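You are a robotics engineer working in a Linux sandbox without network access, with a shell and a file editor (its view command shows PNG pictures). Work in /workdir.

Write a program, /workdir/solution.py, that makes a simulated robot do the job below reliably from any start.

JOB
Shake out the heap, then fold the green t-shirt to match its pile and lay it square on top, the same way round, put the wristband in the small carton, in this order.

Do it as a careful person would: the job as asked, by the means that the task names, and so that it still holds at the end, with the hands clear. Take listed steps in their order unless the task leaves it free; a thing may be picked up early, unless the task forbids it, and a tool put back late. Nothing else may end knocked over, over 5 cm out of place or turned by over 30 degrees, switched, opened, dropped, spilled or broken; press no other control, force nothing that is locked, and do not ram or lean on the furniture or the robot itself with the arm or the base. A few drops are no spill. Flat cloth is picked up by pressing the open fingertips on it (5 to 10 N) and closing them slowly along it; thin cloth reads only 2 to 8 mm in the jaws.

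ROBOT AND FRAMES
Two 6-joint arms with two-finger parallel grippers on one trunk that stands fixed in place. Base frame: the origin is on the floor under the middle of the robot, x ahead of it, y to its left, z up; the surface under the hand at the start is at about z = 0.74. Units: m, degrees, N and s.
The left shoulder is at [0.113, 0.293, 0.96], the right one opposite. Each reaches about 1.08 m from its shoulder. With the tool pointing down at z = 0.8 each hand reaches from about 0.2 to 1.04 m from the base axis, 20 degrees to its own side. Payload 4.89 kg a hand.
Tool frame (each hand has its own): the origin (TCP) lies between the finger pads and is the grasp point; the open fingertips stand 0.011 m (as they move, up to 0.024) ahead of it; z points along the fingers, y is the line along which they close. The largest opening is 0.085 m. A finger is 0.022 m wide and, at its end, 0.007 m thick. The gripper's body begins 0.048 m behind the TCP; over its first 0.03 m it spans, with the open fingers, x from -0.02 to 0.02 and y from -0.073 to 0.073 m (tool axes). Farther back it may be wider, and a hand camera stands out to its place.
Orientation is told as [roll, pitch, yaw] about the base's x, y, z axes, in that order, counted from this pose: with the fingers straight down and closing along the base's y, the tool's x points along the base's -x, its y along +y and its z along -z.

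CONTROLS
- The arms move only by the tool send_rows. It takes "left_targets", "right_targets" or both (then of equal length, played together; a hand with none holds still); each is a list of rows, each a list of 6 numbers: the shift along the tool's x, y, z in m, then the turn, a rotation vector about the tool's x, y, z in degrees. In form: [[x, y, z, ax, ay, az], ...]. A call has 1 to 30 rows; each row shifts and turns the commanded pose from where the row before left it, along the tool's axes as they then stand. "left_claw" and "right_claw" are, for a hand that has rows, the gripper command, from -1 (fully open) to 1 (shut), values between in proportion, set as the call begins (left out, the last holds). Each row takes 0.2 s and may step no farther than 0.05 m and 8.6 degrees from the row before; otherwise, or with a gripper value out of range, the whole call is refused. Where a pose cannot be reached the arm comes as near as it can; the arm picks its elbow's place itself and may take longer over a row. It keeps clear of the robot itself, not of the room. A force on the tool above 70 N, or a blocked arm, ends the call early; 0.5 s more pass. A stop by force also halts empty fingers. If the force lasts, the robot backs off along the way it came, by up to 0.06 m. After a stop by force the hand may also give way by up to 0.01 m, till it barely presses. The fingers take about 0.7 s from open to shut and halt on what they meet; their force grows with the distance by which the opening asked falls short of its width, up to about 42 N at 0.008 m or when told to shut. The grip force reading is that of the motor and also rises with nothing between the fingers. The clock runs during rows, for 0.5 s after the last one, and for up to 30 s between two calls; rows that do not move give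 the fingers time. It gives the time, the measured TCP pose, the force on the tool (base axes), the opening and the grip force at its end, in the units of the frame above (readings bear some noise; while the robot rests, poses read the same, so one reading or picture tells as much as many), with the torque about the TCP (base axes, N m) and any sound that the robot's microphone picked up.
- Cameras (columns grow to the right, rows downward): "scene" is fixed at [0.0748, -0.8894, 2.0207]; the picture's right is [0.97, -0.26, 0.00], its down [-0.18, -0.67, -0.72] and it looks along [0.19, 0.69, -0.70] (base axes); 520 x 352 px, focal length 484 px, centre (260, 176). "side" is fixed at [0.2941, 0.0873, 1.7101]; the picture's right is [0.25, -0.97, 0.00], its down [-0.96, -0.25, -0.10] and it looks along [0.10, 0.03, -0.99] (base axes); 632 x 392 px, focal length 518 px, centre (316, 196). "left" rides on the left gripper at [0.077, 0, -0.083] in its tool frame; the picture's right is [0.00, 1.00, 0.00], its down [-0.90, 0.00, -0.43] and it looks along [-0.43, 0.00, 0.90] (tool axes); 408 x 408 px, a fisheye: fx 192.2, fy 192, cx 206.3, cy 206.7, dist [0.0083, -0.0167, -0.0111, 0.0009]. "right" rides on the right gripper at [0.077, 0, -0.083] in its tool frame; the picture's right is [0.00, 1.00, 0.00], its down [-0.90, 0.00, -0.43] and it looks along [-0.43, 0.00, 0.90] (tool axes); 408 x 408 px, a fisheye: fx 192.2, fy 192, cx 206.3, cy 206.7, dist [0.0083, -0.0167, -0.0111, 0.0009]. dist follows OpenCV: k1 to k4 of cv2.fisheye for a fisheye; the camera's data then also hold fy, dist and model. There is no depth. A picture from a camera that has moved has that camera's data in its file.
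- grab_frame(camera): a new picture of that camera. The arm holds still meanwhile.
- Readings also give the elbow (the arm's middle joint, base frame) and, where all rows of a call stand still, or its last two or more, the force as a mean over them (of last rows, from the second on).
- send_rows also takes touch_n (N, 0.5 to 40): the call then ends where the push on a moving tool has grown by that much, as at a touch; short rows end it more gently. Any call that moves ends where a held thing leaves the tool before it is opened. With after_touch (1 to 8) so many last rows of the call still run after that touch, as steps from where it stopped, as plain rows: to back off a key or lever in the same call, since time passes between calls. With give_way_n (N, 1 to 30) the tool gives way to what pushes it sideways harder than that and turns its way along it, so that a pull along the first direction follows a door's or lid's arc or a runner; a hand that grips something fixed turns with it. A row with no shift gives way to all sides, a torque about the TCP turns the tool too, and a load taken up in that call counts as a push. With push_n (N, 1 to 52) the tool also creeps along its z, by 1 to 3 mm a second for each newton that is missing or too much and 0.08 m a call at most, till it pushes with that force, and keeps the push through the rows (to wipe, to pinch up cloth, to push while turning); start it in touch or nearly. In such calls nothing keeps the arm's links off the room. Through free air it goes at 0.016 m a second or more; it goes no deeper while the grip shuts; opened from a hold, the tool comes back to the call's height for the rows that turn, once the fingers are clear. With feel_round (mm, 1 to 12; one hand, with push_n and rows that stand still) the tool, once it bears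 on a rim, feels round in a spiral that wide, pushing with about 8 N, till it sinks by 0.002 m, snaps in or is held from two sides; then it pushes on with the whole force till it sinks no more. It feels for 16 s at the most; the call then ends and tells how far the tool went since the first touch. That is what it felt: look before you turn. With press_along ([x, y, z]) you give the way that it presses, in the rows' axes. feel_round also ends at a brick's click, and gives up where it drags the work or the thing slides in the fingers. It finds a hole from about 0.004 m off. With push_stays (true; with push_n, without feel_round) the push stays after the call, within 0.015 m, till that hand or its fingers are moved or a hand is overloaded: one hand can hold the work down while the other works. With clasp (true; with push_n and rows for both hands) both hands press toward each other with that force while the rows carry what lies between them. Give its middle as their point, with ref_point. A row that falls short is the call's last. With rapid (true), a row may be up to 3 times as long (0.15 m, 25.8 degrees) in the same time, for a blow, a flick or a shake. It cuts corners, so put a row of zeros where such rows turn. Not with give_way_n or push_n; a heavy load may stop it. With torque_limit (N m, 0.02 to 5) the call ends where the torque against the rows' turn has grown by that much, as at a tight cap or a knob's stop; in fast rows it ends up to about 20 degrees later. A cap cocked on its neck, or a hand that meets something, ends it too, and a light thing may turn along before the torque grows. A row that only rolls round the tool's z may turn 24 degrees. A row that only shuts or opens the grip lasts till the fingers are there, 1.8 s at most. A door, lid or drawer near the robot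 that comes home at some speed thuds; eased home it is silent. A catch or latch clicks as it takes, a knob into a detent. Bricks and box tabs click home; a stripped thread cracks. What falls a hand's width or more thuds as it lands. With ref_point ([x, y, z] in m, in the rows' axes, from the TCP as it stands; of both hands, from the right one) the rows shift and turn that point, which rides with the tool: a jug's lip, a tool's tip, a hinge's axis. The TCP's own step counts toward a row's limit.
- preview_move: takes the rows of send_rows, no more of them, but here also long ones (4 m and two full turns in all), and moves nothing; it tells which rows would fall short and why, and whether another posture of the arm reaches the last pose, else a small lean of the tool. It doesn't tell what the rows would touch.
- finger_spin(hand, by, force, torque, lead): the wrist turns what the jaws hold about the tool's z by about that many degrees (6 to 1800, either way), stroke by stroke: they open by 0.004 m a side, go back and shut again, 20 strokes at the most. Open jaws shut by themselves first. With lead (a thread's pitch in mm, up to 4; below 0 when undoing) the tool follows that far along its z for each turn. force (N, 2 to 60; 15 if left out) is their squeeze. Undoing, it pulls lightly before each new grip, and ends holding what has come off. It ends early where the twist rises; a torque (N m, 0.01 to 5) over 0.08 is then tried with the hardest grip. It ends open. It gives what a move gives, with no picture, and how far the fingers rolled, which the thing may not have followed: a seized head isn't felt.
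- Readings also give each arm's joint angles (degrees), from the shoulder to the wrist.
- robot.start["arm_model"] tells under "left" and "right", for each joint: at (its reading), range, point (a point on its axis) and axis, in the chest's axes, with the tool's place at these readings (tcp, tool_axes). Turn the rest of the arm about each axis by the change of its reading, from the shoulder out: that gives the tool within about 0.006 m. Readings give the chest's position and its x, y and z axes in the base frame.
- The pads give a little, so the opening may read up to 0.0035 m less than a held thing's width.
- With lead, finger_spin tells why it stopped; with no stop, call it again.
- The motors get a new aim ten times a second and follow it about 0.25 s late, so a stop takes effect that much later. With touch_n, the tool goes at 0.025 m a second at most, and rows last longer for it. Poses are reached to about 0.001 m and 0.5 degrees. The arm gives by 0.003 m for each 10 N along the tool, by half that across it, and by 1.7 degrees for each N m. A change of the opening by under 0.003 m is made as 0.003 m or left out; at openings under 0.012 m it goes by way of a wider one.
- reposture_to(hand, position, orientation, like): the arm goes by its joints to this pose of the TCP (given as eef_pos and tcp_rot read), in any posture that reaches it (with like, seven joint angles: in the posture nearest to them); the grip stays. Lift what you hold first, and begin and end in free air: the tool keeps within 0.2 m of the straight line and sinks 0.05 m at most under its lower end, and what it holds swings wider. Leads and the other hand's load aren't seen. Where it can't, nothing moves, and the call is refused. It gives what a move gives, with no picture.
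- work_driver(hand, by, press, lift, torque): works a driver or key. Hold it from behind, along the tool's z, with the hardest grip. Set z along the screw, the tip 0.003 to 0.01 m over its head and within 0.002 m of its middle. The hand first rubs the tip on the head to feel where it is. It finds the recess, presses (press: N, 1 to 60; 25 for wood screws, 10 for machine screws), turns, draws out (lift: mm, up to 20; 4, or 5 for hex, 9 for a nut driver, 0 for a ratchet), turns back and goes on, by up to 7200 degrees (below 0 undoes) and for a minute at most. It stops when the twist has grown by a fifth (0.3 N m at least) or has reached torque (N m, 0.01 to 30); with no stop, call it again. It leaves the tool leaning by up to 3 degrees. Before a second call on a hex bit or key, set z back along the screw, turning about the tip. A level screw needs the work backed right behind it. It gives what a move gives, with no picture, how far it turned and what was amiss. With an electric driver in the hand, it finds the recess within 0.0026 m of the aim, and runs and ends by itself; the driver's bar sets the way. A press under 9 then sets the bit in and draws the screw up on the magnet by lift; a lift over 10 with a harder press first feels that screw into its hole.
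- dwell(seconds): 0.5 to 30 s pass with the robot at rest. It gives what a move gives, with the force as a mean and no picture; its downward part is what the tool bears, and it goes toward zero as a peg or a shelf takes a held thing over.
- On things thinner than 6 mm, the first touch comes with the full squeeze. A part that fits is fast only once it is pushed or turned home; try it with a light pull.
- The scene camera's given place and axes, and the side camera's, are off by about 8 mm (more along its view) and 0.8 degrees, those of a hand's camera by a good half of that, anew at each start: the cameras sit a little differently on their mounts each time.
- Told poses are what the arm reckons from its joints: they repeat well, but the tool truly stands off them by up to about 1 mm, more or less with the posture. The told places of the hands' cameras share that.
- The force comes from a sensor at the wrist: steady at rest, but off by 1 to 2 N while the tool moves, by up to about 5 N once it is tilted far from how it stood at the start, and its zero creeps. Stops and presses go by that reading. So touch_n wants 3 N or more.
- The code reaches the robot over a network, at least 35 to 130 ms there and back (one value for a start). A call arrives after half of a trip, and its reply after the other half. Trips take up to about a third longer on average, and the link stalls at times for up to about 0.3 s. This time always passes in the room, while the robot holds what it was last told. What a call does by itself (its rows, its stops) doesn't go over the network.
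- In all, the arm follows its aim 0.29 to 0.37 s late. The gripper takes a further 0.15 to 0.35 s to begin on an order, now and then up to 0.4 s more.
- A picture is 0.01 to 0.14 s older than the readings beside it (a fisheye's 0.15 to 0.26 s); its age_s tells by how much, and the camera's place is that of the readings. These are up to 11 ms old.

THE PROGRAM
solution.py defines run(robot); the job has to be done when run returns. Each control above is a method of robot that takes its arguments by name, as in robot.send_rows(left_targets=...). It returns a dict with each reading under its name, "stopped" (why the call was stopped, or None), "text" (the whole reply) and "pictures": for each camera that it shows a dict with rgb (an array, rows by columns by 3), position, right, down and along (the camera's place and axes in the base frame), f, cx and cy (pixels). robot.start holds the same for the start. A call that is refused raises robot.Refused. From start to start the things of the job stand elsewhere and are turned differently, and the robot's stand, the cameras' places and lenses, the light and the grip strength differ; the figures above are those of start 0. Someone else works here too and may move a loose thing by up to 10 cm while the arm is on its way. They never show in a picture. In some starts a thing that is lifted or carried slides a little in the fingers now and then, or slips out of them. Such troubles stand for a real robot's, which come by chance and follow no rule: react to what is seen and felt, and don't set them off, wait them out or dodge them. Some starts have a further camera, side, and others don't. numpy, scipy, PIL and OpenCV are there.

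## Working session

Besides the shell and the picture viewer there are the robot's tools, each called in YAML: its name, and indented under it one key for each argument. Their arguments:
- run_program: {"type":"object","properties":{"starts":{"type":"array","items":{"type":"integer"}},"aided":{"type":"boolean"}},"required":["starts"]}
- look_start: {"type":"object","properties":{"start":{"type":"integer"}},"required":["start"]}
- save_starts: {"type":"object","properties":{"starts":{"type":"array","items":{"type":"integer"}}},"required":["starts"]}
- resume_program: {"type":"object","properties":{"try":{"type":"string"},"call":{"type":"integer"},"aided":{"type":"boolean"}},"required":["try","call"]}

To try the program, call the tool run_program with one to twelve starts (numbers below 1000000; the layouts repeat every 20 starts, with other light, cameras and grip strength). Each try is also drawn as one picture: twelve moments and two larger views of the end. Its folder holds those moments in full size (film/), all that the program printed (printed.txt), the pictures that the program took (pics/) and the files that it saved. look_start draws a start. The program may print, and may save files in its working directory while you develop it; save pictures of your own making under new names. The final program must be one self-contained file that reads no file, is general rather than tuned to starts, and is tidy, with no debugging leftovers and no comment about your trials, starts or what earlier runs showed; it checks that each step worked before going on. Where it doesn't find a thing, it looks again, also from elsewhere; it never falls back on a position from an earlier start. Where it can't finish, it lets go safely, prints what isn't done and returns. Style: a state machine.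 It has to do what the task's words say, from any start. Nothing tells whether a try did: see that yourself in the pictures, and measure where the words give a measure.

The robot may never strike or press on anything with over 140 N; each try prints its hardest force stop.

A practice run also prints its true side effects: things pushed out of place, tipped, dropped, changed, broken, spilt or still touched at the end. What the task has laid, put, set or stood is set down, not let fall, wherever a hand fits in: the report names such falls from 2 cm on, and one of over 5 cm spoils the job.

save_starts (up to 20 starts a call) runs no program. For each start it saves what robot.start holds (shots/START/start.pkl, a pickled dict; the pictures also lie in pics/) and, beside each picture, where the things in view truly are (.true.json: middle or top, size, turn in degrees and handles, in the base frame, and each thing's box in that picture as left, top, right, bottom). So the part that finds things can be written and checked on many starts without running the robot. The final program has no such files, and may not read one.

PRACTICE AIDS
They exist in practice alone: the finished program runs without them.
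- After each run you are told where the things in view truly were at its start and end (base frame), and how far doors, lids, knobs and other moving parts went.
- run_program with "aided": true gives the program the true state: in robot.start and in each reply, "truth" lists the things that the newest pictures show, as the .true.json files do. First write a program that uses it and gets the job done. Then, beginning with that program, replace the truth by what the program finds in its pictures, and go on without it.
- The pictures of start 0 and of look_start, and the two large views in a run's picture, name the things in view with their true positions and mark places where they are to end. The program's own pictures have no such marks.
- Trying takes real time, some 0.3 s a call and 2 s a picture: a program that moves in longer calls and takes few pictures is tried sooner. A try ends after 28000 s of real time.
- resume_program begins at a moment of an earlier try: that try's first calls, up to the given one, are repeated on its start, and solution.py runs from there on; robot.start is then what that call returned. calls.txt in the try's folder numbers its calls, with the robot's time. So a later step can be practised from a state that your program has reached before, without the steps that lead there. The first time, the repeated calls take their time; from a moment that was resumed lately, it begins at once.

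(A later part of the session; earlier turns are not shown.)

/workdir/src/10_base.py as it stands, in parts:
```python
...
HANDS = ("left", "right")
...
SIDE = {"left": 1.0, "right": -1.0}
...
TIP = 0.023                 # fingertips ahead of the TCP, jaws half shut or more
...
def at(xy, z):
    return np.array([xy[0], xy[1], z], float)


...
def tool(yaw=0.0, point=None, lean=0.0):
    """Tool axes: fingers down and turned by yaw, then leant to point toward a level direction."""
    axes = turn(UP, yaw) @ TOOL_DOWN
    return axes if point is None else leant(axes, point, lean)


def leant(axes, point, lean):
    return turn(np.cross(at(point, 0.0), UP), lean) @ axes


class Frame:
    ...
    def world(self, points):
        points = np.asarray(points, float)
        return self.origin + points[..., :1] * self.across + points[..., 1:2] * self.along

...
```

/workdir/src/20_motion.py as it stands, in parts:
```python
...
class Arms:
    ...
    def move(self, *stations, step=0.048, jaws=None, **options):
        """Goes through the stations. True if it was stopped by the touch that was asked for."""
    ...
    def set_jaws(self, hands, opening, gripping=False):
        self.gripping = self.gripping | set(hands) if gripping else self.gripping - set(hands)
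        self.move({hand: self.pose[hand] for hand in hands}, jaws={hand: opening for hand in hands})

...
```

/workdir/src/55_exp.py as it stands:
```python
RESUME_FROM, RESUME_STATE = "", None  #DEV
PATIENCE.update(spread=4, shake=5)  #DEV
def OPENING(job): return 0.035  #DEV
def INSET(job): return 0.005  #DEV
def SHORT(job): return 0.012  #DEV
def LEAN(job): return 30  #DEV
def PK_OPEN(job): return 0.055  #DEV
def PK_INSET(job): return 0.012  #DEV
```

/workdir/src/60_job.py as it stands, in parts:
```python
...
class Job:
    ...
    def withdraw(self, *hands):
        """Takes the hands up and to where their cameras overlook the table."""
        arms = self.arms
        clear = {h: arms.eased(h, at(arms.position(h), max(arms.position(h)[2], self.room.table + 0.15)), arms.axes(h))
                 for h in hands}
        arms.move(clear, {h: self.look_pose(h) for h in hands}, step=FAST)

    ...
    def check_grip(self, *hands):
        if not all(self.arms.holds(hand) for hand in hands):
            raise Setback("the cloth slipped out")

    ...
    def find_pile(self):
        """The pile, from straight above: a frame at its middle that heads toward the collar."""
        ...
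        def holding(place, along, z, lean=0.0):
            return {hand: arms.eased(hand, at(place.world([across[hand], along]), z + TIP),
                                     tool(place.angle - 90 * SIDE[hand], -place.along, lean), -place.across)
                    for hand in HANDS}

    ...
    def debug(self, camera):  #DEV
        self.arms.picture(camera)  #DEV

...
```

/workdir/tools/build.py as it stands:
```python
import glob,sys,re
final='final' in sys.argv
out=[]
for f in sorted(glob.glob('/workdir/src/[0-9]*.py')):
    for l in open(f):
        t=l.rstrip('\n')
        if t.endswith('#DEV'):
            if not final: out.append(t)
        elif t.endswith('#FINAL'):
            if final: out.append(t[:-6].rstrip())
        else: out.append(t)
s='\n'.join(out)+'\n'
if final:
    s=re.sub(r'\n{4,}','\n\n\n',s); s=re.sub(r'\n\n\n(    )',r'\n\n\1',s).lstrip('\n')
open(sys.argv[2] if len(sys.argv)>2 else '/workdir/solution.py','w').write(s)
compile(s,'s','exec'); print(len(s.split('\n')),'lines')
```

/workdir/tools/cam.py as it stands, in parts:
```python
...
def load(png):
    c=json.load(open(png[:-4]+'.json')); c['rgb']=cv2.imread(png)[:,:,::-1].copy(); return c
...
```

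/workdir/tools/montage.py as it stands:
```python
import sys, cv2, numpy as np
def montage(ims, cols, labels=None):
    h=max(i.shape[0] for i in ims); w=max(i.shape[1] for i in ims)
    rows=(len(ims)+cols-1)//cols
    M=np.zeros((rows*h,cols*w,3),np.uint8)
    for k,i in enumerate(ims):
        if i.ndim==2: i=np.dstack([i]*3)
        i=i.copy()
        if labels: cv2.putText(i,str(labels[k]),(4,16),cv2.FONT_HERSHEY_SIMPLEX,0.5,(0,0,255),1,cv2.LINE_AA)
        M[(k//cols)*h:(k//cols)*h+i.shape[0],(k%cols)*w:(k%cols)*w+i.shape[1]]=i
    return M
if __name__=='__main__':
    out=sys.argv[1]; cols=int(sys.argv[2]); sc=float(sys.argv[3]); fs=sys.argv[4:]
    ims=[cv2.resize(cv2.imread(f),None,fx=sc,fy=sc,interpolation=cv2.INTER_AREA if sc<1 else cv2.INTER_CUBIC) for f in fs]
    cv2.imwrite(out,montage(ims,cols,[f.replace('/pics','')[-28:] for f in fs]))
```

```bash
cd /workdir && sed -n 1,420p src/60_job.py
```

```text
# ----------------------------------------------------------------------- job

class Job:
    """The state machine: each state does one step, checks it and returns the next state."""

    def __init__(self, robot):
        self.room = Room()
        self.arms = Arms(robot, self.room)
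        self.middle = 0.0           # y of the middle of the free room on the table
        self.pile = self.pile_size = self.pile_top = self.pile_mask = None
        self.view = self.shirt = self.pick = self.shoulders = None
        self.held = np.zeros((0, 2))        # where the hands last let go of the taut cloth
        self.tries = Counter()
        self.undone = ["shaking out the heap", "folding the t-shirt", "laying it on its pile",
                       "putting the wristband in the carton"]

    def run(self):
        state = self.survey
        state = self.resumed(state)  #DEV
        while state:
            self.tries[state.__name__] += 1
            self.checkpoint(state)  #DEV
            if self.tries[state.__name__] > PATIENCE.get(state.__name__, 6):
                break
            try:
                state = state()
            except Setback as setback:
                print(f"{state.__name__}: {setback}")
                say("SETBACK", setback)  #DEV
                self.let_go()
                state = self.assess if self.pile else self.survey
        self.let_go()
        print("Not done: " + "; ".join(self.undone) if self.undone else "Done.")

    # ------------------------------------------------------------ moves

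    def look_pose(self, hand):
        return np.array([self.room.near + 0.33, self.middle + (0.05 if hand == "left" else -0.41),
                         self.room.table + 0.41]), tool()

    def aside(self):
        """Where the left hand waits while the right one works in the middle."""
        return np.array([self.room.near + 0.25, self.middle + 0.33, self.room.table + 0.36]), tool()

    def withdraw(self, *hands):
        """Takes the hands up and to where their cameras overlook the table."""
        arms = self.arms
        clear = {h: arms.eased(h, at(arms.position(h), max(arms.position(h)[2], self.room.table + 0.15)), arms.axes(h))
                 for h in hands}
        arms.move(clear, {h: self.look_pose(h) for h in hands}, step=FAST)

    def let_go(self):
        """Sets down what the hands hold and takes them clear, as far as that can be done."""
        arms = self.arms
        for attempt in (
                lambda held: arms.move({h: (at(arms.position(h), self.room.table + 0.09), arms.axes(h)) for h in held}),
                lambda held: arms.set_jaws(held, PINCH)):
            holding = [h for h in HANDS if arms.holds(h)]
            try:
                if holding:
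                    attempt(holding)
            except Setback:
                pass
        for hands in (HANDS, HANDS[:1], HANDS[1:], HANDS[:1]):
            try:
                if any(np.linalg.norm(arms.position(h) - self.look_pose(h)[0]) > 0.01 for h in hands):
                    self.withdraw(*hands)
            except Setback:
                pass

    def pinch(self, grips, yaws=None, opening=PINCH, inset=0.010, z=None):
        """Pinches edges of the cloth. A grip is a point of the edge and the direction into the cloth."""
        arms, z = self.arms, self.room.table if z is None else z
        todo = list(grips)
        for attempt in range(2):
            poses = {}
            for hand in todo:
                point, inward = grips[hand]
                yaw = yaws[hand] if yaws else -40 * SIDE[hand]
                poses[hand] = arms.eased(hand, at(point + (inset + 0.01 * attempt) * inward, z + TIP - 0.001 * attempt),
                                         tool(yaw + wrap(bearing(inward) - 90 - yaw, 180)))

            def above(height):
                return {h: (position + height * UP, axes) for h, (position, axes) in poses.items()}

            arms.move(dict(above(0.04 if attempt else 0.11), step=FAST), above(0.02), dict(above(0.0), step=0.01),
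                      jaws={h: opening for h in todo})
            arms.set_jaws(todo, 0.0, gripping=True)
            todo = [h for h in todo if not arms.holds(h)]
            if not todo:
                return
            arms.move(arms.shifted(todo, 0.04 * UP))
        raise Setback("the cloth was missed")

    def check_grip(self, *hands):
        if not all(self.arms.holds(hand) for hand in hands):
            raise Setback("the cloth slipped out")

    def release(self, *hands):
        self.arms.set_jaws(hands, PINCH)
        self.withdraw(*hands)

    def abreast(self, centre, z, angle, span, lean=0.0):
        """Both hands on a level line that runs from the right one to the left one at that angle."""
        half = heading(angle) * span / 2
        return {hand: self.arms.eased(hand, at(centre + SIDE[hand] * half, z),
                                      tool(angle - self.twist[hand], heading(angle - 90), lean)) for hand in HANDS}

    def stretch(self, centre, z, angle, span, longest):
        """Parts the hands till the cloth between them is taut, and gives their distance."""
        arms = self.arms
        while span < longest:
            span += 0.015
            arms.move(self.abreast(centre, z, angle, span))
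            self.check_grip(*HANDS)
            if (arms.force("right") - arms.force("left"))[:2] @ heading(angle) > 2 * TAUT:
                break
        return span

    # ------------------------------------------------------------ looks

    def look(self, hand="left", z=None):
        self.view = TopView(self.arms.picture(hand), self.room.table + 0.003 if z is None else z)
        return self.view

    def on_table(self):
        return (GRID[..., 0] > self.room.near + 0.006) & (GRID[..., 1] < self.room.left - 0.006)

    def find_pile(self):
        """The pile, from straight above: a frame at its middle that heads toward the collar."""
        view = self.look("right", self.pile_top or self.room.table + 0.04)
        best = None
        for patch in patches(view.cloth(), 0.03):
            frame, size = boxed(patch.outline)
            fill = patch.area / np.prod(size)
            if fill > 0.82 and max(size) < 0.33 and (best is None or patch.centre[1] < best[0].centre[1]):
                best = patch, frame, size
        if best is None:
            return False
        patch, frame, size = best
        self.pile, self.pile_size = frame, size
        say("pile", frame.origin.round(3), round(frame.angle, 1), size.round(3), [(t["centre"], t["size"], t["yaw"]) for t in self.arms.truth or [] if t["name"].startswith("folded")])  #DEV
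        return True

    def find_shirt(self):
        """The largest piece of cloth in the left camera's view that is not the pile."""
        view = self.look()
        rim = corners(self.pile, self.pile_size + 0.012)
        hull = cv2.convexHull(np.vstack([rim, view.lowered(rim, self.pile_top)]).astype(np.float32))[:, 0]
        cloth = grown(grown(view.cloth() & ~filled(hull), -0.004), 0.004)
        found = patches(cloth, 0.008)
        if not found:
            raise Setback("the t-shirt is not in view")
        self.shirt = found[0]
        self.draw()  #DEV
        return self.shirt

    def height_at(self, hand, point, expected):
        """Feels for the height of what lies under a point."""
        arms = self.arms
        arms.move({hand: (at(point, expected + TIP + 0.03), tool())}, step=FAST, jaws={hand: 0.0})
        if not arms.move({hand: (at(point, expected + TIP - 0.03), tool())}, step=0.003, touch_n=4.0):
            raise Setback("nothing was felt")
        height = arms.position(hand)[2] - SHUT_TIP + GIVE * arms.force(hand)[2]
        say("height", round(height, 4))  #DEV
        return height

    # ------------------------------------------------------------ states

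    def survey(self):
        """Finds the table, the pile and the free room between it and the other things."""
        arms, room = self.arms, self.room
        self.middle = 0.04 * (self.tries["survey"] % 3 - 1)
        arms.move({h: self.look_pose(h) for h in HANDS}, step=FAST, jaws={h: MAX_OPENING for h in HANDS})
        view = self.look()
        room.near, room.left = table_edges(view)
        room.far = room.near + TABLE_DEPTH
        things = patches((band_mask(view) | carton_mask(view)) & self.on_table(), 0.001)
        if not things or not self.find_pile():
            return self.survey
        left = min(view.raised(thing.outline, room.table + 0.05)[:, 1].min() for thing in things)
        self.middle = (left + corners(self.pile, self.pile_size)[:, 1].max()) / 2
        above = self.view
        arms.move(arms.shifted(["right"], [0.0, 0.17, 0.0]), step=FAST)
        self.pile_top = height_between(above, self.look("right"), corners(self.pile, 0.8 * self.pile_size))
        say("pile top", self.pile_top)  #DEV
        room.table = self.height_at("right", [room.near + 0.48, self.middle - 0.15], room.table)
        self.withdraw(*HANDS)
        say("room", vars(room), "middle", self.middle, "left", left)  #DEV
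        return self.assess

    def assess(self):
        """Looks how the t-shirt lies and chooses the next step toward having it flat."""
        shirt = self.find_shirt()
        frame, costs, hinges = find_shoulders(shirt)
        face_up = len(print_of(self.view, shirt)) * CELL ** 2 > 0.0004
        self.draw(frame.world(traced(NECKLINE + [SEAM])[0]), print_of(self.view, shirt)[::20].reshape(-1, 2), name="a")  #DEV
        say("assess area %.3f" % shirt.area, "costs", costs.round(2), frame.origin.round(3), round(frame.angle), "face_up", face_up)  #DEV
        if shirt.area > 0.06 and costs[0] < 0.5 and costs[1:].max() < 0.6:
            self.shoulders = frame, hinges, face_up
            self.layout = layout = Layout(shirt, frame)
            widths = [layout.edge(1, along) + layout.edge(-1, along) for along in (0.24, 0.34, 0.44)]
            lengths = [layout.end(across) for across in (-0.14, 0.0, 0.14)]
            sleeves = [layout.sleeve(side) for side in (1, -1)]
            say("flat?", np.round(widths, 3), np.round(lengths, 3), np.round(sleeves, 2))  #DEV
            if not face_up and abs(frame.angle) < 20 and min(widths) > 0.31 and min(lengths) > 0.455 and min(sleeves) > 0.6:
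                self.sides = [1, -1]
                return self.fold_side
            return self.spread
        reach = np.linalg.norm(shirt.outline - shirt.centre, axis=1)
        sharp = np.array([np.mean(shirt.distance(point + RING) > 0) for point in shirt.outline])
        fresh = np.linalg.norm(shirt.outline[:, None] - self.held, axis=2).min(1, initial=1.0) > 0.12
        point = shirt.outline[np.argmax(reach + 0.15 * sharp + fresh)]
        self.pick = point, shirt.inward(point)
        return self.shake

    def shake(self):
        """Lifts the heap by one end, shakes it and draws it out along the table."""
        arms, room = self.arms, self.room
        arms.move({"left": self.aside()}, step=FAST)
        self.pinch({"right": self.pick}, {"right": 0.0})
        self.held = np.zeros((0, 2))
        top = np.array([0.55, 0.0, room.table + 0.55])
        stations = [arms.shifted(["right"], 0.15 * UP), {"right": (top, tool()), "step": FAST}, {"rows": 1}]
        for drop in (0.1, 0.0) * 2:
            stations += [{"right": (top - drop * UP, tool()), "step": 0.12}, {"rows": 1}]
        arms.move(*stations)
        self.check_grip("right")
        end = np.array([room.near + 0.47, self.middle - 0.41, room.table + 0.05])
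        arms.move({"right": (end, tool()), "left": self.look_pose("left")})
        self.check_grip("right")
        shirt = self.find_shirt()
        point = shirt.outline[np.argmax(np.linalg.norm(shirt.outline - end[:2], axis=1))]
        self.pick = point, unit(shirt.inward(point) + unit(end[:2] - point))
        say("line", np.linalg.norm(point - end[:2]).round(3))  #DEV
        if np.linalg.norm(point - end[:2]) > 0.41:
            return self.pull_apart
        self.release("right")
        return self.shake

    def pull_apart(self):
        """Takes the end that hung lowest in the other hand, and lays the cloth down taut."""
        arms, room = self.arms, self.room
        self.pinch({"left": self.pick}, {"left": 0.0})
        self.twist = {"left": 90.0, "right": 90.0}
        span = np.linalg.norm(arms.position("left") - arms.position("right"))
        y, high = self.middle - 0.03, room.table + 0.42
        centre = np.array([room.near + 0.24, y])
        arms.move(arms.shifted(HANDS, 0.15 * UP), self.abreast(centre, high, 90, span + 0.01))
        span = self.stretch(centre, high, 90, span + 0.01, 0.58)
        self.debug("scene")  #DEV
        arms.move(self.abreast([room.near + 0.12, y], high - 0.02, 90, span), {"rows": 1},
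                  self.abreast([room.near + 0.43, y], room.table + 0.06, 90, span),
                  self.abreast([room.near + 0.49, y], room.table + 0.035, 90, span))
        self.check_grip(*HANDS)
        self.held = np.array([arms.position(hand)[:2] for hand in HANDS])
        self.release(*HANDS)
        return self.assess

    def spread(self):
        """Takes the t-shirt by its shoulders, shakes it and lays it out on its face, the collar near.

        Where the hands would have to cross for that, it is laid crosswise, to be taken anew."""
        arms, room = self.arms, self.room
        frame, hinges, face_up = self.shoulders
        out = 1.0
        grips = [(self.shirt.nearest(hinge.world(mirrored(np.subtract(SEAM, COLLAR) * out, side))), hinge.along)
                 for side, hinge in zip((1, -1), hinges)][::-1 if face_up else 1]
        line, angle = 90 + wrap(bearing(grips[0][0] - grips[1][0]) - 90), 90
        if abs(line - 90) > 108:
            grips.reverse()
            line = 90 + wrap(line + 90)
            angle = 180 if line > 90 else 0
        self.twist = {"left": 180 if min(line, angle) > 30 else 0, "right": 0 if max(line, angle) < 150 else 180}
        self.pinch(dict(zip(HANDS, grips)), {hand: line - self.twist[hand] for hand in HANDS})
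        span = np.linalg.norm(arms.position("left") - arms.position("right")) - 0.01
        lifted = arms.shifted(HANDS, 0.12 * UP)
        if angle != 90:
            x = max(room.near + 0.25, 0.48)
            arms.move(lifted, self.abreast([x, self.middle + 0.12], room.table + 0.36, angle, span),
                      self.abreast([x, self.middle - 0.13], room.table + 0.06, angle, span + 0.01),
                      self.abreast([x, self.middle - 0.18], room.table + 0.035, angle, span + 0.01))
        else:
            centre, high = np.array([room.near + 0.33, self.middle]), room.table + 0.5
            arms.move(lifted, self.abreast(centre, high - 0.2, (line + 90) / 2, span), self.abreast(centre, high, 90, span))
            span = self.stretch(centre, high, 90, span, span + 0.08)
            stations = []
            for swing in (0.05, -0.05, 0.05, 0.0):
                stations += [dict(self.abreast(centre + [swing, 0], high - abs(swing), 90, span), step=0.13), {"rows": 1}]
            arms.move(*stations, {"rows": 3})
            self.check_grip(*HANDS)
            self.debug("scene")  #DEV
            arms.move(self.abreast([room.near + 0.42, self.middle], high - 0.02, 90, span, 40),
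                      self.abreast([room.near + 0.60, self.middle], room.table + 0.44, 90, span, 50),
                      self.abreast([room.near + 0.16, self.middle], room.table + 0.07, 90, span, 10),
                      self.abreast([room.near + 0.10, self.middle], room.table + 0.033, 90, span))
        self.check_grip(*HANDS)
        self.release(*HANDS)
        return self.assess

    def turn_over(self, grips, targets, way, lean, z):
        """Carries pinched edges over the cloth to their targets, which lie toward way, and slips off them."""
        arms = self.arms
        starts = {hand: arms.pose[hand] for hand in grips}

        def station(share, rise, tilt):
            poses = {}
            for hand, (start, axes) in starts.items():
                path = targets[hand] - start[:2]
                skew = wrap(bearing(axes[:, 1]) - bearing(way), 180)
                axes = leant(turn(UP, -2 * skew * share) @ axes, -way, tilt)
                tip = at(start[:2] + share * path, z + rise * np.linalg.norm(path) / 2)
                poses[hand] = tip - TIP * axes[:, 2], axes
            return poses

        arms.move(station(0.12, 0.4, 0), station(0.4, 0.8, 0.3 * lean), station(0.65, 0.7, 0.7 * lean),
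                  station(0.9, 0.25, lean), station(1.0, 0.0, lean), step=0.035)
        self.check_grip(*grips)
        for hand in grips: self.debug(hand)  #DEV
        arms.set_jaws(grips, 0.02)
        arms.move(arms.shifted(grips, at(0.03 * way, 0.015)), arms.shifted(grips, at(0.05 * way, 0.08)), step=0.03)
        self.withdraw(*grips)

    def fold_side(self):
        """Folds one side in, by its sleeve and its corner of the hem."""
        layout, side = self.layout, self.sides[0]
        frame, half = layout.frame, 0.102
        along = layout.end(side * 0.14) - 0.02
        cuff, corner = layout.cuff(side), (frame.world([side * layout.edge(side, along), along]), -side * frame.across)
        grips = {"left": cuff, "right": corner}
        self.draw(np.array([cuff[0], corner[0]]), name="g")  #DEV
        self.pinch(grips, {"left": 0.0, "right": 0.0}, opening=OPENING(self), inset=INSET(self))
        for hand in grips: self.debug(hand)  #DEV
        targets = {}
        for hand, (point, _) in grips.items():
            across, along = frame.own(point)
            targets[hand] = frame.world([2 * side * half - across + side * SHORT(self), along])
        self.turn_over(grips, targets, -side * frame.across, LEAN(self), self.room.table + 0.012)
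        self.layout = Layout(self.find_shirt(), frame)
        self.layout.frame = frame; self.layout.outline = frame.own(self.shirt.outline); self.layout.points = frame.own(self.shirt.points)  #DEV
        say("edges", [[round(self.layout.edge(s, v), 3) for v in np.arange(0.05, 0.46, 0.05)] for s in (1, -1)])  #DEV
        self.sides.pop(0)
        return self.fold_side if self.sides else self.fold_hem

    def fold_hem(self):
        """Folds the hem up to the collar."""
        layout = self.layout
        frame = layout.frame
        grips = {hand: (frame.world([0.075 * SIDE[hand], layout.end(0.075 * SIDE[hand])]), -frame.along) for hand in HANDS}
        self.pinch(grips, {hand: -90 * SIDE[hand] for hand in HANDS})
        for hand in grips: self.debug(hand)  #DEV
        targets = {hand: frame.world([0.075 * SIDE[hand], layout.end(0.075 * SIDE[hand], -1) + 0.038]) for hand in HANDS}
        self.turn_over(grips, targets, -frame.along, 25, self.room.table + 0.018)
        return self.stack

    def stack(self):
        """Takes the folded t-shirt by its collar end and lays it on the pile, front up."""
        arms, room = self.arms, self.room
        self.find_pile()
        arms.move({"left": self.aside(), "right": (at([room.near + 0.25, self.middle], room.table + 0.36), tool())}, step=FAST)
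        found = patches(self.look("right", room.table + 0.008).cloth(), 0.02)
        self.shirt = min(found, key=lambda patch: abs(patch.centre[1] - self.middle))
        frame, size = boxed(self.shirt.outline)
        self.draw(corners(frame, size))  #DEV
        say("package", frame.origin.round(3), round(frame.angle, 1), size.round(3))  #DEV
        own = frame.own(self.shirt.outline)
        across = {hand: 0.075 * SIDE[hand] for hand in HANDS}
        edge = {hand: own[np.abs(own[:, 0] - across[hand]) < 0.008, 1].min() for hand in HANDS}
        self.pinch({hand: (frame.world([across[hand], edge[hand]]), frame.along) for hand in HANDS},
                   {hand: -90 * SIDE[hand] for hand in HANDS}, opening=PK_OPEN(self), inset=PK_INSET(self))
        for hand in HANDS: self.debug(hand)  #DEV

        def holding(place, along, z, lean=0.0):
            return {hand: arms.eased(hand, at(place.world([across[hand], along]), z + TIP),
                                     tool(place.angle - 90 * SIDE[hand], -place.along, lean), -place.across)
                    for hand in HANDS}

        pile, top, length = self.pile, self.pile_top, size[1]
        grip = length / 2 - 0.035
        arms.move(holding(frame, -length / 2 + 0.03, room.table + 0.06), holding(frame, length / 2 - 0.06, room.table + length - 0.02),
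                  holding(frame, length / 2 - 0.08, top + length))
        self.check_grip(*HANDS)
        for hand in HANDS + ("scene",): self.debug(hand)  #DEV
        arms.move(holding(pile, -length / 2 + 0.0, top + length), {"rows": 3})
        self.check_grip(*HANDS)
        for hand in HANDS + ("scene",): self.debug(hand)  #DEV
        arms.move(holding(pile, -length / 2 + 0.02, top + length - 0.05), holding(pile, grip - 0.04, top + 0.05),
                  holding(pile, grip, top + 0.008), step=0.03)
        self.check_grip(*HANDS)
        for hand in HANDS + ("scene",): self.debug(hand)  #DEV
        arms.set_jaws(HANDS, 0.028)
        arms.move(holding(pile, grip + 0.03, top + 0.022), holding(pile, grip + 0.04, top + 0.09), step=0.02)
        self.withdraw(*HANDS)
        self.find_pile(); self.draw(corners(pile, self.pile_size))  #DEV
        self.debug("scene")  #DEV
        return self.take_band

    def find_thing(self, mask_of, least_area, name):
        """A thing in the left camera's view, as the hull of its outline at half its height."""
        view = self.look("left", self.room.table + 0.025)
        found = patches(grown(grown(mask_of(view) & self.on_table(), -0.002), 0.002), least_area)
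        if not found:
            raise Setback(f"the {name} is not in view")
        hull = cv2.convexHull(found[0].outline.astype(np.float32))[:, 0]
        self.shirt = None; self.draw(hull, name=name)  #DEV
        say(name, patches(filled(hull), 0)[0].centre.round(3), boxed(hull)[1].round(3), round(boxed(hull)[0].angle), [t.get("centre") for t in self.arms.truth or [] if name in t["name"]])  #DEV
        return patches(filled(hull), 0)[0]

    def take_band(self):
        """Takes the wristband from above, with the fingers on the sides that are clear of the carton."""
        arms, room = self.arms, self.room
        arms.move({"left": (self.aside()[0] + [0.05, 0, 0], tool())}, step=FAST, jaws={"left": MAX_OPENING})
        carton = self.find_thing(carton_mask, 0.004, "carton")
        place = self.find_thing(band_mask, 0.0008, "wristband").centre
        for _ in range(4):
            yaw = max(range(-90, 91, 15), key=lambda yaw: min(0.04, *carton.distance(
                place + 0.05 * np.outer([1, -1], heading(yaw + 90)))) - 1e-4 * abs(yaw))
            arms.move({"left": (at(place, room.table + 0.13), tool(yaw))}, step=FAST)
            aimed, place = place, self.find_thing(band_mask, 0.0008, "wristband").centre
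            if np.linalg.norm(place - aimed) < 0.012:
```

```bash
cd /workdir && sed -n '421,$p' src/60_job.py
```

```text
                break
        arms.move({"left": (at(place, room.table + 0.09), tool(yaw))}, {"left": (at(place, room.table + 0.03), tool(yaw))}, step=0.03)
        arms.set_jaws(["left"], 0.044, gripping=True)
        arms.move(arms.shifted(["left"], 0.12 * UP))
        self.debug("left")  #DEV
        self.carton = carton
        return self.put_band

    def put_band(self):
        """Sets the wristband down in the middle of the carton."""
        arms, room = self.arms, self.room
        frame, size = boxed(self.carton.outline)
        for _ in range(4):
            arms.move({"left": (at(frame.origin + [0.07, 0.0], room.table + 0.2), tool())}, step=FAST)
            aimed, (frame, size) = frame.origin, boxed(self.find_thing(carton_mask, 0.004, "carton").outline)
            if np.linalg.norm(frame.origin - aimed) < 0.02:
                break
        axes = tool(frame.angle if size[0] > size[1] else wrap(frame.angle + 90, 180))
        arms.move({"left": (at(frame.origin, room.table + 0.11), axes)}, {"left": (at(frame.origin, room.table + 0.05), axes), "step": 0.02})
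        arms.move({"left": (at(frame.origin, room.table + 0.034), axes)}, step=0.004, touch_n=4.0)
        arms.set_jaws(["left"], 0.066)
        arms.move(arms.shifted(["left"], 0.14 * UP))
        self.debug("left")  #DEV
        self.undone = []
        return None

    def resumed(self, state):  #DEV
        import glob  #DEV
        start = self.arms.reading  #DEV
        self.number = int(np.argmin(np.linalg.norm(np.array(LAYOUTS) - start["left_eef_pos"], axis=1)))  #DEV
        if start["time_s"] > 0.5:  #DEV
            for name in sorted(glob.glob("/workdir/runs/*/ck_*.pkl"))[::-1]:  #DEV
                key = pickle.load(open(name, "rb"))  #DEV
                if abs(key[0] - start["time_s"]) < 1.5 and np.allclose(key[1], start["left_eef_pos"] + start["right_eef_pos"], atol=0.002) and RESUME_FROM in name:  #DEV
                    say("resumed from", name)  #DEV
                    vars(self.room).update(key[3]); vars(self).update({k: Frame(*v[1:]) if isinstance(v, tuple) and isinstance(v[0], str) else v for k, v in key[4].items()})  #DEV
                    self.tries = Counter()  #DEV
                    return getattr(self, RESUME_STATE or key[2])  #DEV
            raise RuntimeError("no checkpoint")  #DEV
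        return state  #DEV

    def checkpoint(self, state):  #DEV
        r = self.arms.reading  #DEV
        say("==", state.__name__, "t", r["time_s"], "calls", self.arms.calls)  #DEV
        keep = {k: ("F", v.origin, v.angle) if isinstance(v, Frame) else v for k, v in vars(self).items() if k not in ("room", "arms", "view", "shirt", "shoulders", "tries", "layout")}  #DEV
        pickle.dump((r["time_s"], list(r["left_eef_pos"]) + list(r["right_eef_pos"]), state.__name__, vars(self.room), keep), open("ck_%03d.pkl" % self.arms.calls, "wb"))  #DEV

    def debug(self, camera):  #DEV
        self.arms.picture(camera)  #DEV

    def draw(self, *marks, name=""):  #DEV
        im = np.clip(self.view.colour[:, :, ::-1] * 200, 0, 255).astype("u1").copy()  #DEV
        T = [t for t in self.arms.truth or [] if t["name"] == "green t-shirt"]  #DEV
        if T: say("   truth", {k: v for k, v in T[0].items() if k not in ("box", "name", "corners")})  #DEV
        for pts, col, rad in ([(self.shirt.outline[::3], (255, 0, 0), 0)] if self.shirt else []) + [(m, (0, 0, 255), 1) for m in marks] + [(np.array(t["own_corners"] + [t["neck"]])[:, :2], (0, 255, 255), 2) for t in T if "own_corners" in t]:  #DEV
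            for p in np.atleast_2d(to_cell(pts)): cv2.circle(im, (int(round(p[0])), int(round(p[1]))), rad, col, -1)  #DEV
        cv2.imwrite("v%03d%s.png" % (self.arms.calls, name), im[70:490, 140:690])  #DEV


def run(robot):
    Job(robot).run()
```

```bash
cd /workdir; ls runs/006_start10; cat runs/006_start10/calls.txt | cut -c1-150; cat runs/006_start10/log.txt | cut -c1-220
```

```text
calls.txt
ck_000.pkl
ck_001.pkl
ck_012.pkl
ck_023.pkl
film
film.png
log.txt
pics
printed.txt
solution.py
v001.png
v001a.png
v001g.png
v012.png
v012g.png
v023.png
v034.png
1 1.9 s send_rows
2 1.9 s grab_frame
3 2.1 s grab_frame
4 4.3 s send_rows
5 8.3 s send_rows
6 9.3 s send_rows
7 11.9 s send_rows
8 15.0 s send_rows
9 18.0 s send_rows
10 18.1 s grab_frame
11 19.9 s send_rows
12 23.2 s send_rows
13 24.9 s send_rows
14 29.5 s send_rows
15 33.2 s send_rows
16 33.3 s grab_frame
17 35.9 s send_rows
18 38.4 s send_rows
19 41.4 s send_rows
20 42.3 s send_rows
21 43.2 s send_rows
22 43.3 s grab_frame
23 46.2 s send_rows
24 48.4 s send_rows
25 50.6 s send_rows
26 50.7 s grab_frame
27 53.3 s send_rows
28 56.6 s send_rows
29 58.2 s send_rows
30 62.9 s send_rows
31 67.5 s send_rows
32 67.6 s grab_frame
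33 70.2 s send_rows
34 73.6 s send_rows
35 77.4 s send_rows
36 78.4 s send_rows
37 79.4 s send_rows
38 79.5 s grab_frame
39 82.4 s send_rows
40 84.8 s send_rows
41 86.9 s send_rows
42 87.0 s grab_frame
43 89.5 s send_rows
44 92.3 s send_rows
45 93.8 s send_rows
46 98.7 s send_rows
47 103.3 s send_rows
48 103.4 s grab_frame
49 106.0 s send_rows
50 107.7 s send_rows
51 111.5 s send_rows
52 112.5 s send_rows
53 113.4 s send_rows
54 113.5 s grab_frame
55 116.4 s send_rows
56 118.6 s send_rows
57 120.9 s send_rows
58 120.9 s grab_frame
59 124.6 s send_rows
60 127.2 s send_rows
61 130.5 s send_rows
62 131.4 s send_rows
63 132.4 s send_rows
64 133.3 s send_rows
65 136.2 s send_rows
66 136.3 s grab_frame
67 141.7 s send_rows
68 144.8 s send_rows
69 147.3 s send_rows
70 147.4 s grab_frame
71 147.7 s preview_move
72 151.2 s send_rows
73 152.7 s send_rows
74 152.8 s grab_frame
75 152.9 s grab_frame
76 157.1 s send_rows
77 157.2 s grab_frame
78 157.3 s grab_frame
79 158.8 s send_rows
80 161.4 s send_rows
81 163.9 s send_rows
82 164.0 s grab_frame
83 166.8 s send_rows
84 168.3 s send_rows
85 168.4 s grab_frame
86 168.5 s grab_frame
87 172.1 s send_rows
88 172.1 s grab_frame
89 172.2 s grab_frame
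90 173.8 s send_rows
91 175.5 s send_rows
92 178.0 s send_rows
93 178.1 s grab_frame
94 181.0 s send_rows
95 183.3 s send_rows
96 183.4 s grab_frame
97 183.5 s grab_frame
98 188.5 s send_rows
99 188.5 s grab_frame
100 188.6 s grab_frame
101 190.2 s send_rows
102 191.9 s send_rows
103 194.4 s send_rows
104 194.4 s grab_frame
105 196.6 s send_rows
106 198.2 s send_rows
107 199.9 s send_rows
resumed from /workdir/runs/005_start10/ck_069.pkl
== assess t 147.3 calls 0
   truth {'centre': [0.487, -0.038, 0.744], 'top_z': 0.761, 'own_corners': [[0.742, 0.132, 0.757], [0.728, -0.181, 0.744], [0.38, -0.3, 0.741], [0.404, 0.176, 0.741]], 'lies_open': 0.92, 'neck': [0.273, -0.045, 0.742]}
   truth {'centre': [0.487, -0.038, 0.744], 'top_z': 0.761, 'own_corners': [[0.742, 0.132, 0.757], [0.728, -0.181, 0.744], [0.38, -0.3, 0.741], [0.404, 0.176, 0.741]], 'lies_open': 0.92, 'neck': [0.273, -0.045, 0.742]}
assess area 0.165 costs [0.18 0.3  0.29] [ 0.259 -0.039] -1 face_up False
flat? [0.34  0.334 0.331] [0.465 0.463 0.474] [0.85 1.39]
== fold_side t 147.3 calls 1
   truth {'centre': [0.487, -0.038, 0.744], 'top_z': 0.761, 'own_corners': [[0.742, 0.132, 0.757], [0.728, -0.181, 0.744], [0.38, -0.3, 0.741], [0.404, 0.176, 0.741]], 'lies_open': 0.92, 'neck': [0.273, -0.045, 0.742]}
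preview {'stopped': None, 'text': 'every row is in reach', 'every row is in reach': '', 'truth': [{'name': 'green t-shirt', 'centre': [0.487, -0.038, 0.744], 'corners': [[0.334, 0.148, 0.75], [0.371, -0.296, 0.748], [0.7
    #2 t151.2 r7 l [0.43, 0.183, 0.767] [0, 0, -31] w36.1 F[-2, 0, 10] r [0.709, 0.132, 0.765] [0, 0, 1] w35.7 F[-2, -1, 10] 
    #3 t152.7 r14 l [0.43, 0.183, 0.768] [0, 0, -31] w3.0 F[-2, -2, 13] r [0.71, 0.132, 0.766] [0, 0, 1] w3.0 F[0, -2, 12] 
    #6 t157.1 r40 l [0.437, -0.052, 0.773] [26, -16, 30] w3.0 F[-1, -1, 2] r [0.712, 0.008, 0.769] [30, 0, 2] w2.7 F[0, 0, 1] 
    #9 t158.8 r50 l [0.437, -0.053, 0.773] [26, -16, 30] w20.1 F[-1, -1, 1] r [0.712, 0.008, 0.77] [30, 0, 2] w20.5 F[0, -1, 2] 
    #10 t161.4 r58 l [0.438, -0.102, 0.852] [26, -16, 30] w20.1 F[-2, -1, 1] r [0.714, -0.041, 0.849] [30, 0, 1] w20.1 F[0, -1, -1] 
    #11 t163.9 r60 l [0.562, 0.004, 1.151] [0, 0, 0] w20.1 F[0, 0, 0] r [0.562, -0.456, 1.15] [0, 0, 0] w20.1 F[0, 0, 0] 
   truth {'centre': [0.495, -0.061, 0.746], 'top_z': 0.777, 'own_corners': [[0.741, 0.002, 0.752], [0.738, -0.17, 0.744], [0.382, -0.294, 0.741], [0.417, -0.037, 0.772]], 'lies_open': 0.72, 'neck': [0.276, -0.039, 0.742]
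edges [[0.1, 0.099, 0.1, 0.102, 0.105, 0.108, 0.105, 0.1, 0.093], [0.172, 0.247, 0.249, 0.209, 0.163, 0.16, 0.159, 0.158, 0.155]]
== fold_side t 163.9 calls 12
   truth {'centre': [0.495, -0.061, 0.746], 'top_z': 0.777, 'own_corners': [[0.741, 0.002, 0.752], [0.738, -0.17, 0.744], [0.382, -0.294, 0.741], [0.417, -0.037, 0.772]], 'lies_open': 0.72, 'neck': [0.276, -0.039, 0.742]
    #13 t166.8 r65 l [0.418, -0.272, 0.765] [0, 0, 41] w35.3 F[-1, 0, 5] r [0.716, -0.178, 0.766] [0, 0, 1] w35.7 F[-2, 0, 10] 
    #14 t168.3 r74 l [0.418, -0.272, 0.766] [0, 0, 41] w3.0 F[-1, 1, 7] r [0.717, -0.178, 0.767] [0, 0, 1] w3.0 F[0, 1, 12] 
    #17 t172.1 r96 l [0.416, 0.0, 0.773] [-24, -19, -35] w3.0 F[0, 1, 1] r [0.714, -0.08, 0.77] [-30, 0, 1] w2.7 F[0, 0, 2] 
    #20 t173.8 r109 l [0.415, 0.0, 0.774] [-24, -19, -35] w20.1 F[0, 1, 3] r [0.714, -0.08, 0.77] [-30, 0, 1] w20.1 F[0, 1, 3] 
    #21 t175.5 r118 l [0.414, 0.05, 0.852] [-24, -19, -35] w20.1 F[0, 2, 0] r [0.712, -0.03, 0.85] [-30, 0, 1] w20.1 F[0, 1, 0] 
    #22 t178.0 r122 l [0.562, 0.003, 1.15] [0, 0, 0] w20.1 F[0, 0, 0] r [0.562, -0.456, 1.15] [0, 0, 0] w20.1 F[0, 0, 0] 
   truth {'centre': [0.502, -0.025, 0.749], 'top_z': 0.783, 'own_corners': [[0.749, 0.012, 0.755], [0.736, -0.083, 0.76], [0.376, 0.012, 0.771], [0.422, -0.021, 0.76]], 'lies_open': 0.52, 'neck': [0.282, -0.035, 0.742]}
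edges [[0.106, 0.105, 0.108, 0.109, 0.111, 0.112, 0.111, 0.106, 0.103], [0.08, 0.083, 0.086, 0.09, 0.093, 0.094, 0.093, 0.092, 0.091]]
== fold_hem t 178.0 calls 23
    #24 t181.0 r129 l [0.732, 0.046, 0.767] [0, 0, -89] w45.6 F[-1, 1, 8] r [0.73, -0.104, 0.766] [1, 0, 91] w46.0 F[-2, -1, 12] 
    #25 t183.3 r143 l [0.732, 0.045, 0.769] [0, 0, -89] w3.4 F[-2, 0, 11] r [0.73, -0.104, 0.769] [0, 0, 91] w5.7 F[-4, 0, 16] 
    #28 t188.5 r177 l [0.282, 0.037, 0.78] [25, 0, -89] w3.4 F[1, 2, -1] r [0.286, -0.114, 0.778] [-25, 0, 91] w5.7 F[1, 0, 1] 
    #31 t190.2 r187 l [0.282, 0.037, 0.78] [25, 0, -89] w19.8 F[0, 2, -1] r [0.286, -0.115, 0.778] [-25, 0, 91] w19.8 F[1, 0, 0] 
    #32 t191.9 r193 l [0.232, 0.036, 0.86] [25, 0, -89] w19.8 F[0, 2, -1] r [0.236, -0.115, 0.858] [-25, 0, 91] w19.8 F[1, 0, -1] 
    #33 t194.4 r195 l [0.562, 0.004, 1.15] [0, 0, 0] w19.8 F[0, 0, 0] r [0.563, -0.456, 1.149] [0, 0, 0] w19.8 F[0, 0, 0] 
   truth {'centre': [0.392, -0.028, 0.754], 'top_z': 0.783, 'own_corners': [[0.256, 0.003, 0.758], [0.259, -0.09, 0.742], [0.372, 0.011, 0.758], [0.423, -0.025, 0.761]], 'lies_open': 0.27, 'neck': [0.286, -0.038, 0.742]}
    #35 t196.6 r198 l [0.561, 0.004, 0.83] [0, 0, 0] w19.8 F[0, 0, 1] r [0.561, -0.456, 0.829] [0, 0, 0] w19.8 F[0, 0, 0] 
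    #36 t198.2 r199 l [0.561, 0.004, 0.83] [0, 0, 0] w44.8 F[0, 0, 0] r [0.561, -0.456, 0.829] [0, 0, 0] w45.6 F[0, 0, 0] 
    #37 t199.9 r200 l [0.562, 0.004, 1.15] [0, 0, 0] w44.8 F[0, 0, -1] r [0.563, -0.456, 1.149] [0, 0, 0] w45.6 F[0, 0, 0] 
```

```bash
cd /workdir && cat tools/mock.py tools/strip.py tools/vis.py; ls tmp; cat tmp/t9.py
```

```text
# kinematic mock robot: replays given pictures
import sys,pickle,os,numpy as np
sys.path.insert(0,'/workdir/tools')
from cam import load
from scipy.spatial.transform import Rotation as Rot
G={}; exec(open('/workdir/solution.py').read(),G)
class Mock:
    class Refused(Exception): pass
    def __init__(s,layout,pics):
        s.start=pickle.load(open(f'/workdir/shots/{layout}/start.pkl','rb')); s.r={k:v for k,v in s.start.items() if k!='pictures'}
        s.A=G['Arms'](s,G['Room']()); s.pose=dict(s.A.pose); s.q={h:s.A.angles(h) for h in G['HANDS']}; s.pics=list(pics); s.t=0
    def reply(s,stop=None):
        for h in s.pose:
            p,R=s.pose[h]; s.r[h+'_eef_pos']=p.tolist(); s.r[h+'_tcp_rot']=Rot.from_matrix(R@G['TOOL_DOWN']).as_euler('xyz',degrees=True).tolist()
            q=s.q[h]; s.r[h+'_joint angles']=[q[0],q[1],0,*q[2:]]
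        s.r['time_s']=s.t; s.r['stopped']=stop; s.r['text']=''; return dict(s.r)
    def send_rows(s,**k):
        stop=None
        for h in s.pose:
            rows=k.get(h+'_targets')
            if not rows: continue
            assert len(rows)<=30
            for r in rows:
                m=3 if k.get('rapid') else 1
                assert np.linalg.norm(r[:3])<=0.05*m and np.linalg.norm(r[3:])<=8.6*m,r
                p,R=s.pose[h]; s.pose[h]=(p+R@r[:3],R@Rot.from_rotvec(r[3:],degrees=True).as_matrix())
                s.q[h]=s.A.arm[h].solve(*s.pose[h],s.q[h]); assert s.q[h] is not None
                if 'touch_n' in k and s.pose[h][0][2]<(0.8055 if s.pose[h][0][1]<-0.3 and s.pose[h][0][0]<0.62 else 0.765): stop='touch'; break
            if h+'_claw' in k: s.r[h+'_gripper_width']=max((1-k[h+'_claw'])/2*0.085,0.004 if 'touch_n' in k or s.pose[h][0][2]<0.78 else 0)
            n=len(rows)
        s.t+=0.2*n+0.6
        return s.reply(stop)
    def grab_frame(s,camera):
        r=s.reply(); r['pictures']={camera:load(s.pics.pop(0)) if camera in s.pose else None}; return r
# montage of the assess views of a run: one row per start
import sys,glob,cv2,re
sys.path.insert(0,'/workdir/tools')
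from montage import montage
run=sys.argv[1]; pat=sys.argv[2]; sc=float(sys.argv[3]); cols=int(sys.argv[4]); starts=sys.argv[5:]
ims=[];lab=[]
dirs=[f'/workdir/runs/{run}_start{s}' for s in starts] or sorted(glob.glob(f'/workdir/runs/{run}_*'),key=lambda d:int(d.split('start')[1]))
for d in dirs:
    for f in sorted(glob.glob(d+'/'+pat)):
        ims.append(cv2.resize(cv2.imread(f),None,fx=sc,fy=sc,interpolation=cv2.INTER_AREA if sc<1 else cv2.INTER_CUBIC)); lab.append(d.split('start')[1]+' '+f.split('/')[-1][:-4])
cv2.imwrite('/workdir/tmp/m.png',montage(ims,cols,lab)); print(len(ims))
import sys,glob,time; sys.path.insert(0,'/workdir/tools')
from cam import load
from montage import montage
for f in ('10_base','30_vision','40_shirt','50_things'): exec(open(f'/workdir/src/{f}.py').read())
def bgr(v): return np.clip(v.colour[:,:,::-1]*200,0,255).astype('u1').copy()
def dots(im,pts,col=(0,0,255),r=1):
    for p in np.atleast_2d(to_cell(pts)): cv2.circle(im,(int(round(p[0])),int(round(p[1]))),r,col,-1)
def crop(im,x0=0.22,x1=0.95,y0=-0.42,y1=0.32):
    return im[int((X_FAR-x1)/CELL):int((X_FAR-x0)/CELL),int((Y_LEFT-y1)/CELL):int((Y_LEFT-y0)/CELL)].copy()
a.png
b.png
m.png
m2.png
mock
o.png
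piles.pkl
right.png
scene.png
side.png
t1.py
t2.py
t3.py
t4.py
t5.py
t6.py
t7.py
t8.py
t9.py
import sys,os,glob,json; sys.path.insert(0,'/workdir/tools')
from mock import *
globals().update(G)
m=Mock(12,[]); A=m.A; A.room.near,A.room.far,A.room.left=0.23,1.03,0.545
def clr(ps):
    B=[]
    for h in HANDS:
        q=A.arm[h].solve(*ps[h],A.arm[h].home*[0,1,1,1,1,0])
        if q is None: return np.nan,None
        B.append(A.arm[h].balls(q))
    a,b=B
    D=(np.linalg.norm(a[:, None, :3] - b[None, :, :3], axis=2) - a[:, None, 3] - b[None, :, 3])
    i,j=np.unravel_index(D.argmin(),D.shape)
    return D.min(),(int(i//8),int(j//8))
for o,a in (((0.41,-0.46),7),((0.365,-0.44),-5),((0.365,-0.44),10),((0.44,-0.42),26),((0.445,-0.455),-8)):
  P=Frame(o,a); print(o,a)
  for ll,lr in ((0,0),(20,0),(35,0),(20,-15)):
    out=[]
    for v,z in ((-0.12,1.04),(-0.08,0.98),(-0.04,0.94),(0,0.9),(0.05,0.84),(0.09,0.8)):
        ps={h:A.eased(h,at(P.world([0.075*SIDE[h],v]),z),tool(a-90*SIDE[h],-P.across,l),-P.across) for h,l in zip(HANDS,(ll,lr))}
        c=clr(ps); out.append('%6.3f%s'%c)
    print('  lean',ll,lr,*out)
```

```bash
cd /workdir && python - <<'E'
import re
p='src/60_job.py'; s=open(p).read()
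old=s[s.index("        def holding(place, along, z, lean=0.0):"):s.index("        self.withdraw(*HANDS)\n        self.find_pile(); self.draw")]
new='''        def holding(place, along, z, lean=0.0, splay=20.0):
            poses = {}
            for hand in HANDS:
                axes = tool(place.angle - 90 * SIDE[hand], -place.along, lean)
                axes = leant(axes, -place.across, splay if hand == "left" else 0.0)
                poses[hand] = at(place.world([across[hand], along]), z) - TIP * axes[:, 2], axes
            return poses

        pile, top, length = self.pile, self.pile_top, size[1]
        grip = length / 2 - 0.03
        arms.move(holding(frame, -length / 2 + 0.04, room.table + 0.06, 0, 0), holding(frame, length / 2 - 0.08, room.table + length - 0.04, 0, 10),
                  holding(frame, length / 2 - 0.08, top + length))
        self.check_grip(*HANDS)
        for hand in HANDS + ("scene",): self.debug(hand)  #DEV
        arms.move(holding(pile, -length / 2 + 0.02, top + length), {"rows": 3})
        self.check_grip(*HANDS)
        for hand in HANDS + ("scene",): self.debug(hand)  #DEV
        arms.move(holding(pile, -length / 2 + 0.03, top + length - 0.06), holding(pile, grip - 0.05, top + 0.06, 25),
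                  holding(pile, grip, top + 0.012, 35), step=0.03)
        self.check_grip(*HANDS)
        for hand in HANDS + ("scene",): self.debug(hand)  #DEV
        arms.set_jaws(HANDS, 0.028)
        arms.move(holding(pile, grip + 0.03, top + 0.025, 35), holding(pile, grip + 0.05, top + 0.09, 35), step=0.02)
'''
s=s.replace(old,new)
s=s.replace('''                if abs(key[0] - start["time_s"]) < 1.5 and np.allclose(key[1], start["left_eef_pos"] + start["right_eef_pos"], atol=0.002) and RESUME_FROM in name:  #DEV''',
'''                if RESUME_FROM in name and (RESUME_STATE or abs(key[0] - start["time_s"]) < 1.5 and np.allclose(key[1], start["left_eef_pos"] + start["right_eef_pos"], atol=0.002)):  #DEV''')
open(p,'w').write(s)
p='src/55_exp.py'; s=open(p).read()
s=s.replace('RESUME_FROM, RESUME_STATE = "", None','RESUME_FROM, RESUME_STATE = "006_start10/ck_023", "stack"')
open(p,'w').write(s)
E
python tools/build.py; ls runs/006_start10/pics | tail; cat tmp/t7.py; python -c "
import pickle;print(pickle.load(open('runs/006_start10/ck_023.pkl','rb')))"
```

```text
1072 lines
121_left.json
121_left.png
122_right.json
122_right.png
124_left.json
124_left.png
125_right.json
125_right.png
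130_left.json
130_left.png
import sys,os,glob; sys.path.insert(0,'/workdir/tools')
from mock import *
globals().update(G)
os.chdir('/workdir/tmp/mock')
for f in glob.glob('*'): os.remove(f)
P='/workdir/runs/006_start10/pics/130_left.png'; R='/workdir/runs/005_start10/pics/003_right.png'; L='/workdir/runs/005_start10/pics/000_left.png'
m=Mock(10,[R,P]+[P]*8+[R]+[L]*30); J=Job(m); k=pickle.load(open('/workdir/runs/005_start10/ck_069.pkl','rb'))
vars(J.room).update(k[3]); vars(J).update({k: Frame(*v[1:]) if isinstance(v, tuple) and isinstance(v[0], str) else v for k, v in k[4].items()})
J.withdraw(*HANDS); st=J.stack
try:
  while st: st=st()
finally: print(open('log.txt').read())
(178.0, [0.5621, 0.0031, 1.1504, 0.562, -0.4558, 1.1501], 'fold_hem', {'table': np.float64(0.7398), 'near': 0.23199999332427979, 'far': 1.0319999933242798, 'left': 0.5419999957084656}, {'middle': np.float64(-0.04587161592420694), 'pile': ('F', array([ 0.40720078, -0.46372449]), 6.302199363708496), 'pile_size': array([0.20742737, 0.23298824]), 'pile_top': np.float64(0.7773), 'pile_mask': None, 'pick': (array([0.59275623, 0.02349603]), array([ 0.31418302, -0.94936243])), 'held': array([], shape=(0, 2), dtype=float64), 'undone': ['shaking out the heap', 'folding the t-shirt', 'laying it on its pile', 'putting the wristband in the carton'], 'number': 3, 'twist': {'left': 180, 'right': 0}, 'sides': []})
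```

```bash
cd /workdir && sed -i 's/m=Mock(10,\[R,P\]+\[P\]\*8+\[R\]+\[L\]\*30)/m=Mock(10,[R,P]+[P]*11+[R]+[L]*30)/' tmp/t7.py && python tmp/t7.py 2>&1 | tail -40 | cut -c1-200
```

```text
    #1 t2.0 r0 l [0.562, 0.004, 1.15] [0, 0, 0] w85.1 F[0, 0, 0] r [0.562, -0.456, 1.15] [0, 0, 0] w85.1 F[0, 0, 0]  
pile [ 0.407 -0.463] 5.1 [0.21  0.233] []
    #3 t3.6 r0 l [0.482, 0.284, 1.1] [0, 0, 0] w85.1 F[0, 0, 0] r [0.482, -0.046, 1.1] [0, 0, 0] w85.1 F[0, 0, 0]  
package [ 0.371 -0.029] 0.8 [0.216 0.237]
    #5 t6.4 r0 l [0.268, 0.044, 0.763] [0, 0, -89] w55.0 F[0, 0, 0] r [0.266, -0.106, 0.763] [0, 0, 91] w55.0 F[0, 0, 0]  
    #6 t7.2 r0 l [0.268, 0.044, 0.763] [0, 0, -89] w4.0 F[0, 0, 0] r [0.266, -0.106, 0.763] [0, 0, 91] w4.0 F[0, 0, 0]  
    #9 t9.4 r0 l [0.409, 0.054, 1.036] [0, -20, -89] w4.0 F[0, 0, 0] r [0.411, -0.104, 1.038] [0, 0, 91] w4.0 F[0, 0, 0]  
    #13 t12.6 r0 l [0.301, -0.389, 1.036] [0, -20, -85] w4.0 F[0, 0, 0] r [0.315, -0.547, 1.038] [0, 0, 95] w4.0 F[0, 0, 0]  
    #17 t15.8 r0 l [0.501, -0.373, 0.807] [-35, -20, -85] w4.0 F[0, 0, 0] r [0.515, -0.529, 0.808] [35, 0, 95] w4.0 F[0, 0, 0]  
    #21 t16.6 r0 l [0.501, -0.373, 0.807] [-35, -20, -85] w28.0 F[0, 0, 0] r [0.515, -0.529, 0.808] [35, 0, 95] w28.0 F[0, 0, 0]  

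Traceback (most recent call last):
  File "/workdir/tmp/t7.py", line 11, in <module>
    while st: st=st()
                 ~~^^
  File "<string>", line 982, in stack
  File "<string>", line 249, in move
Setback: the left hand can't reach [ 0.52 -0.37  0.81]
```

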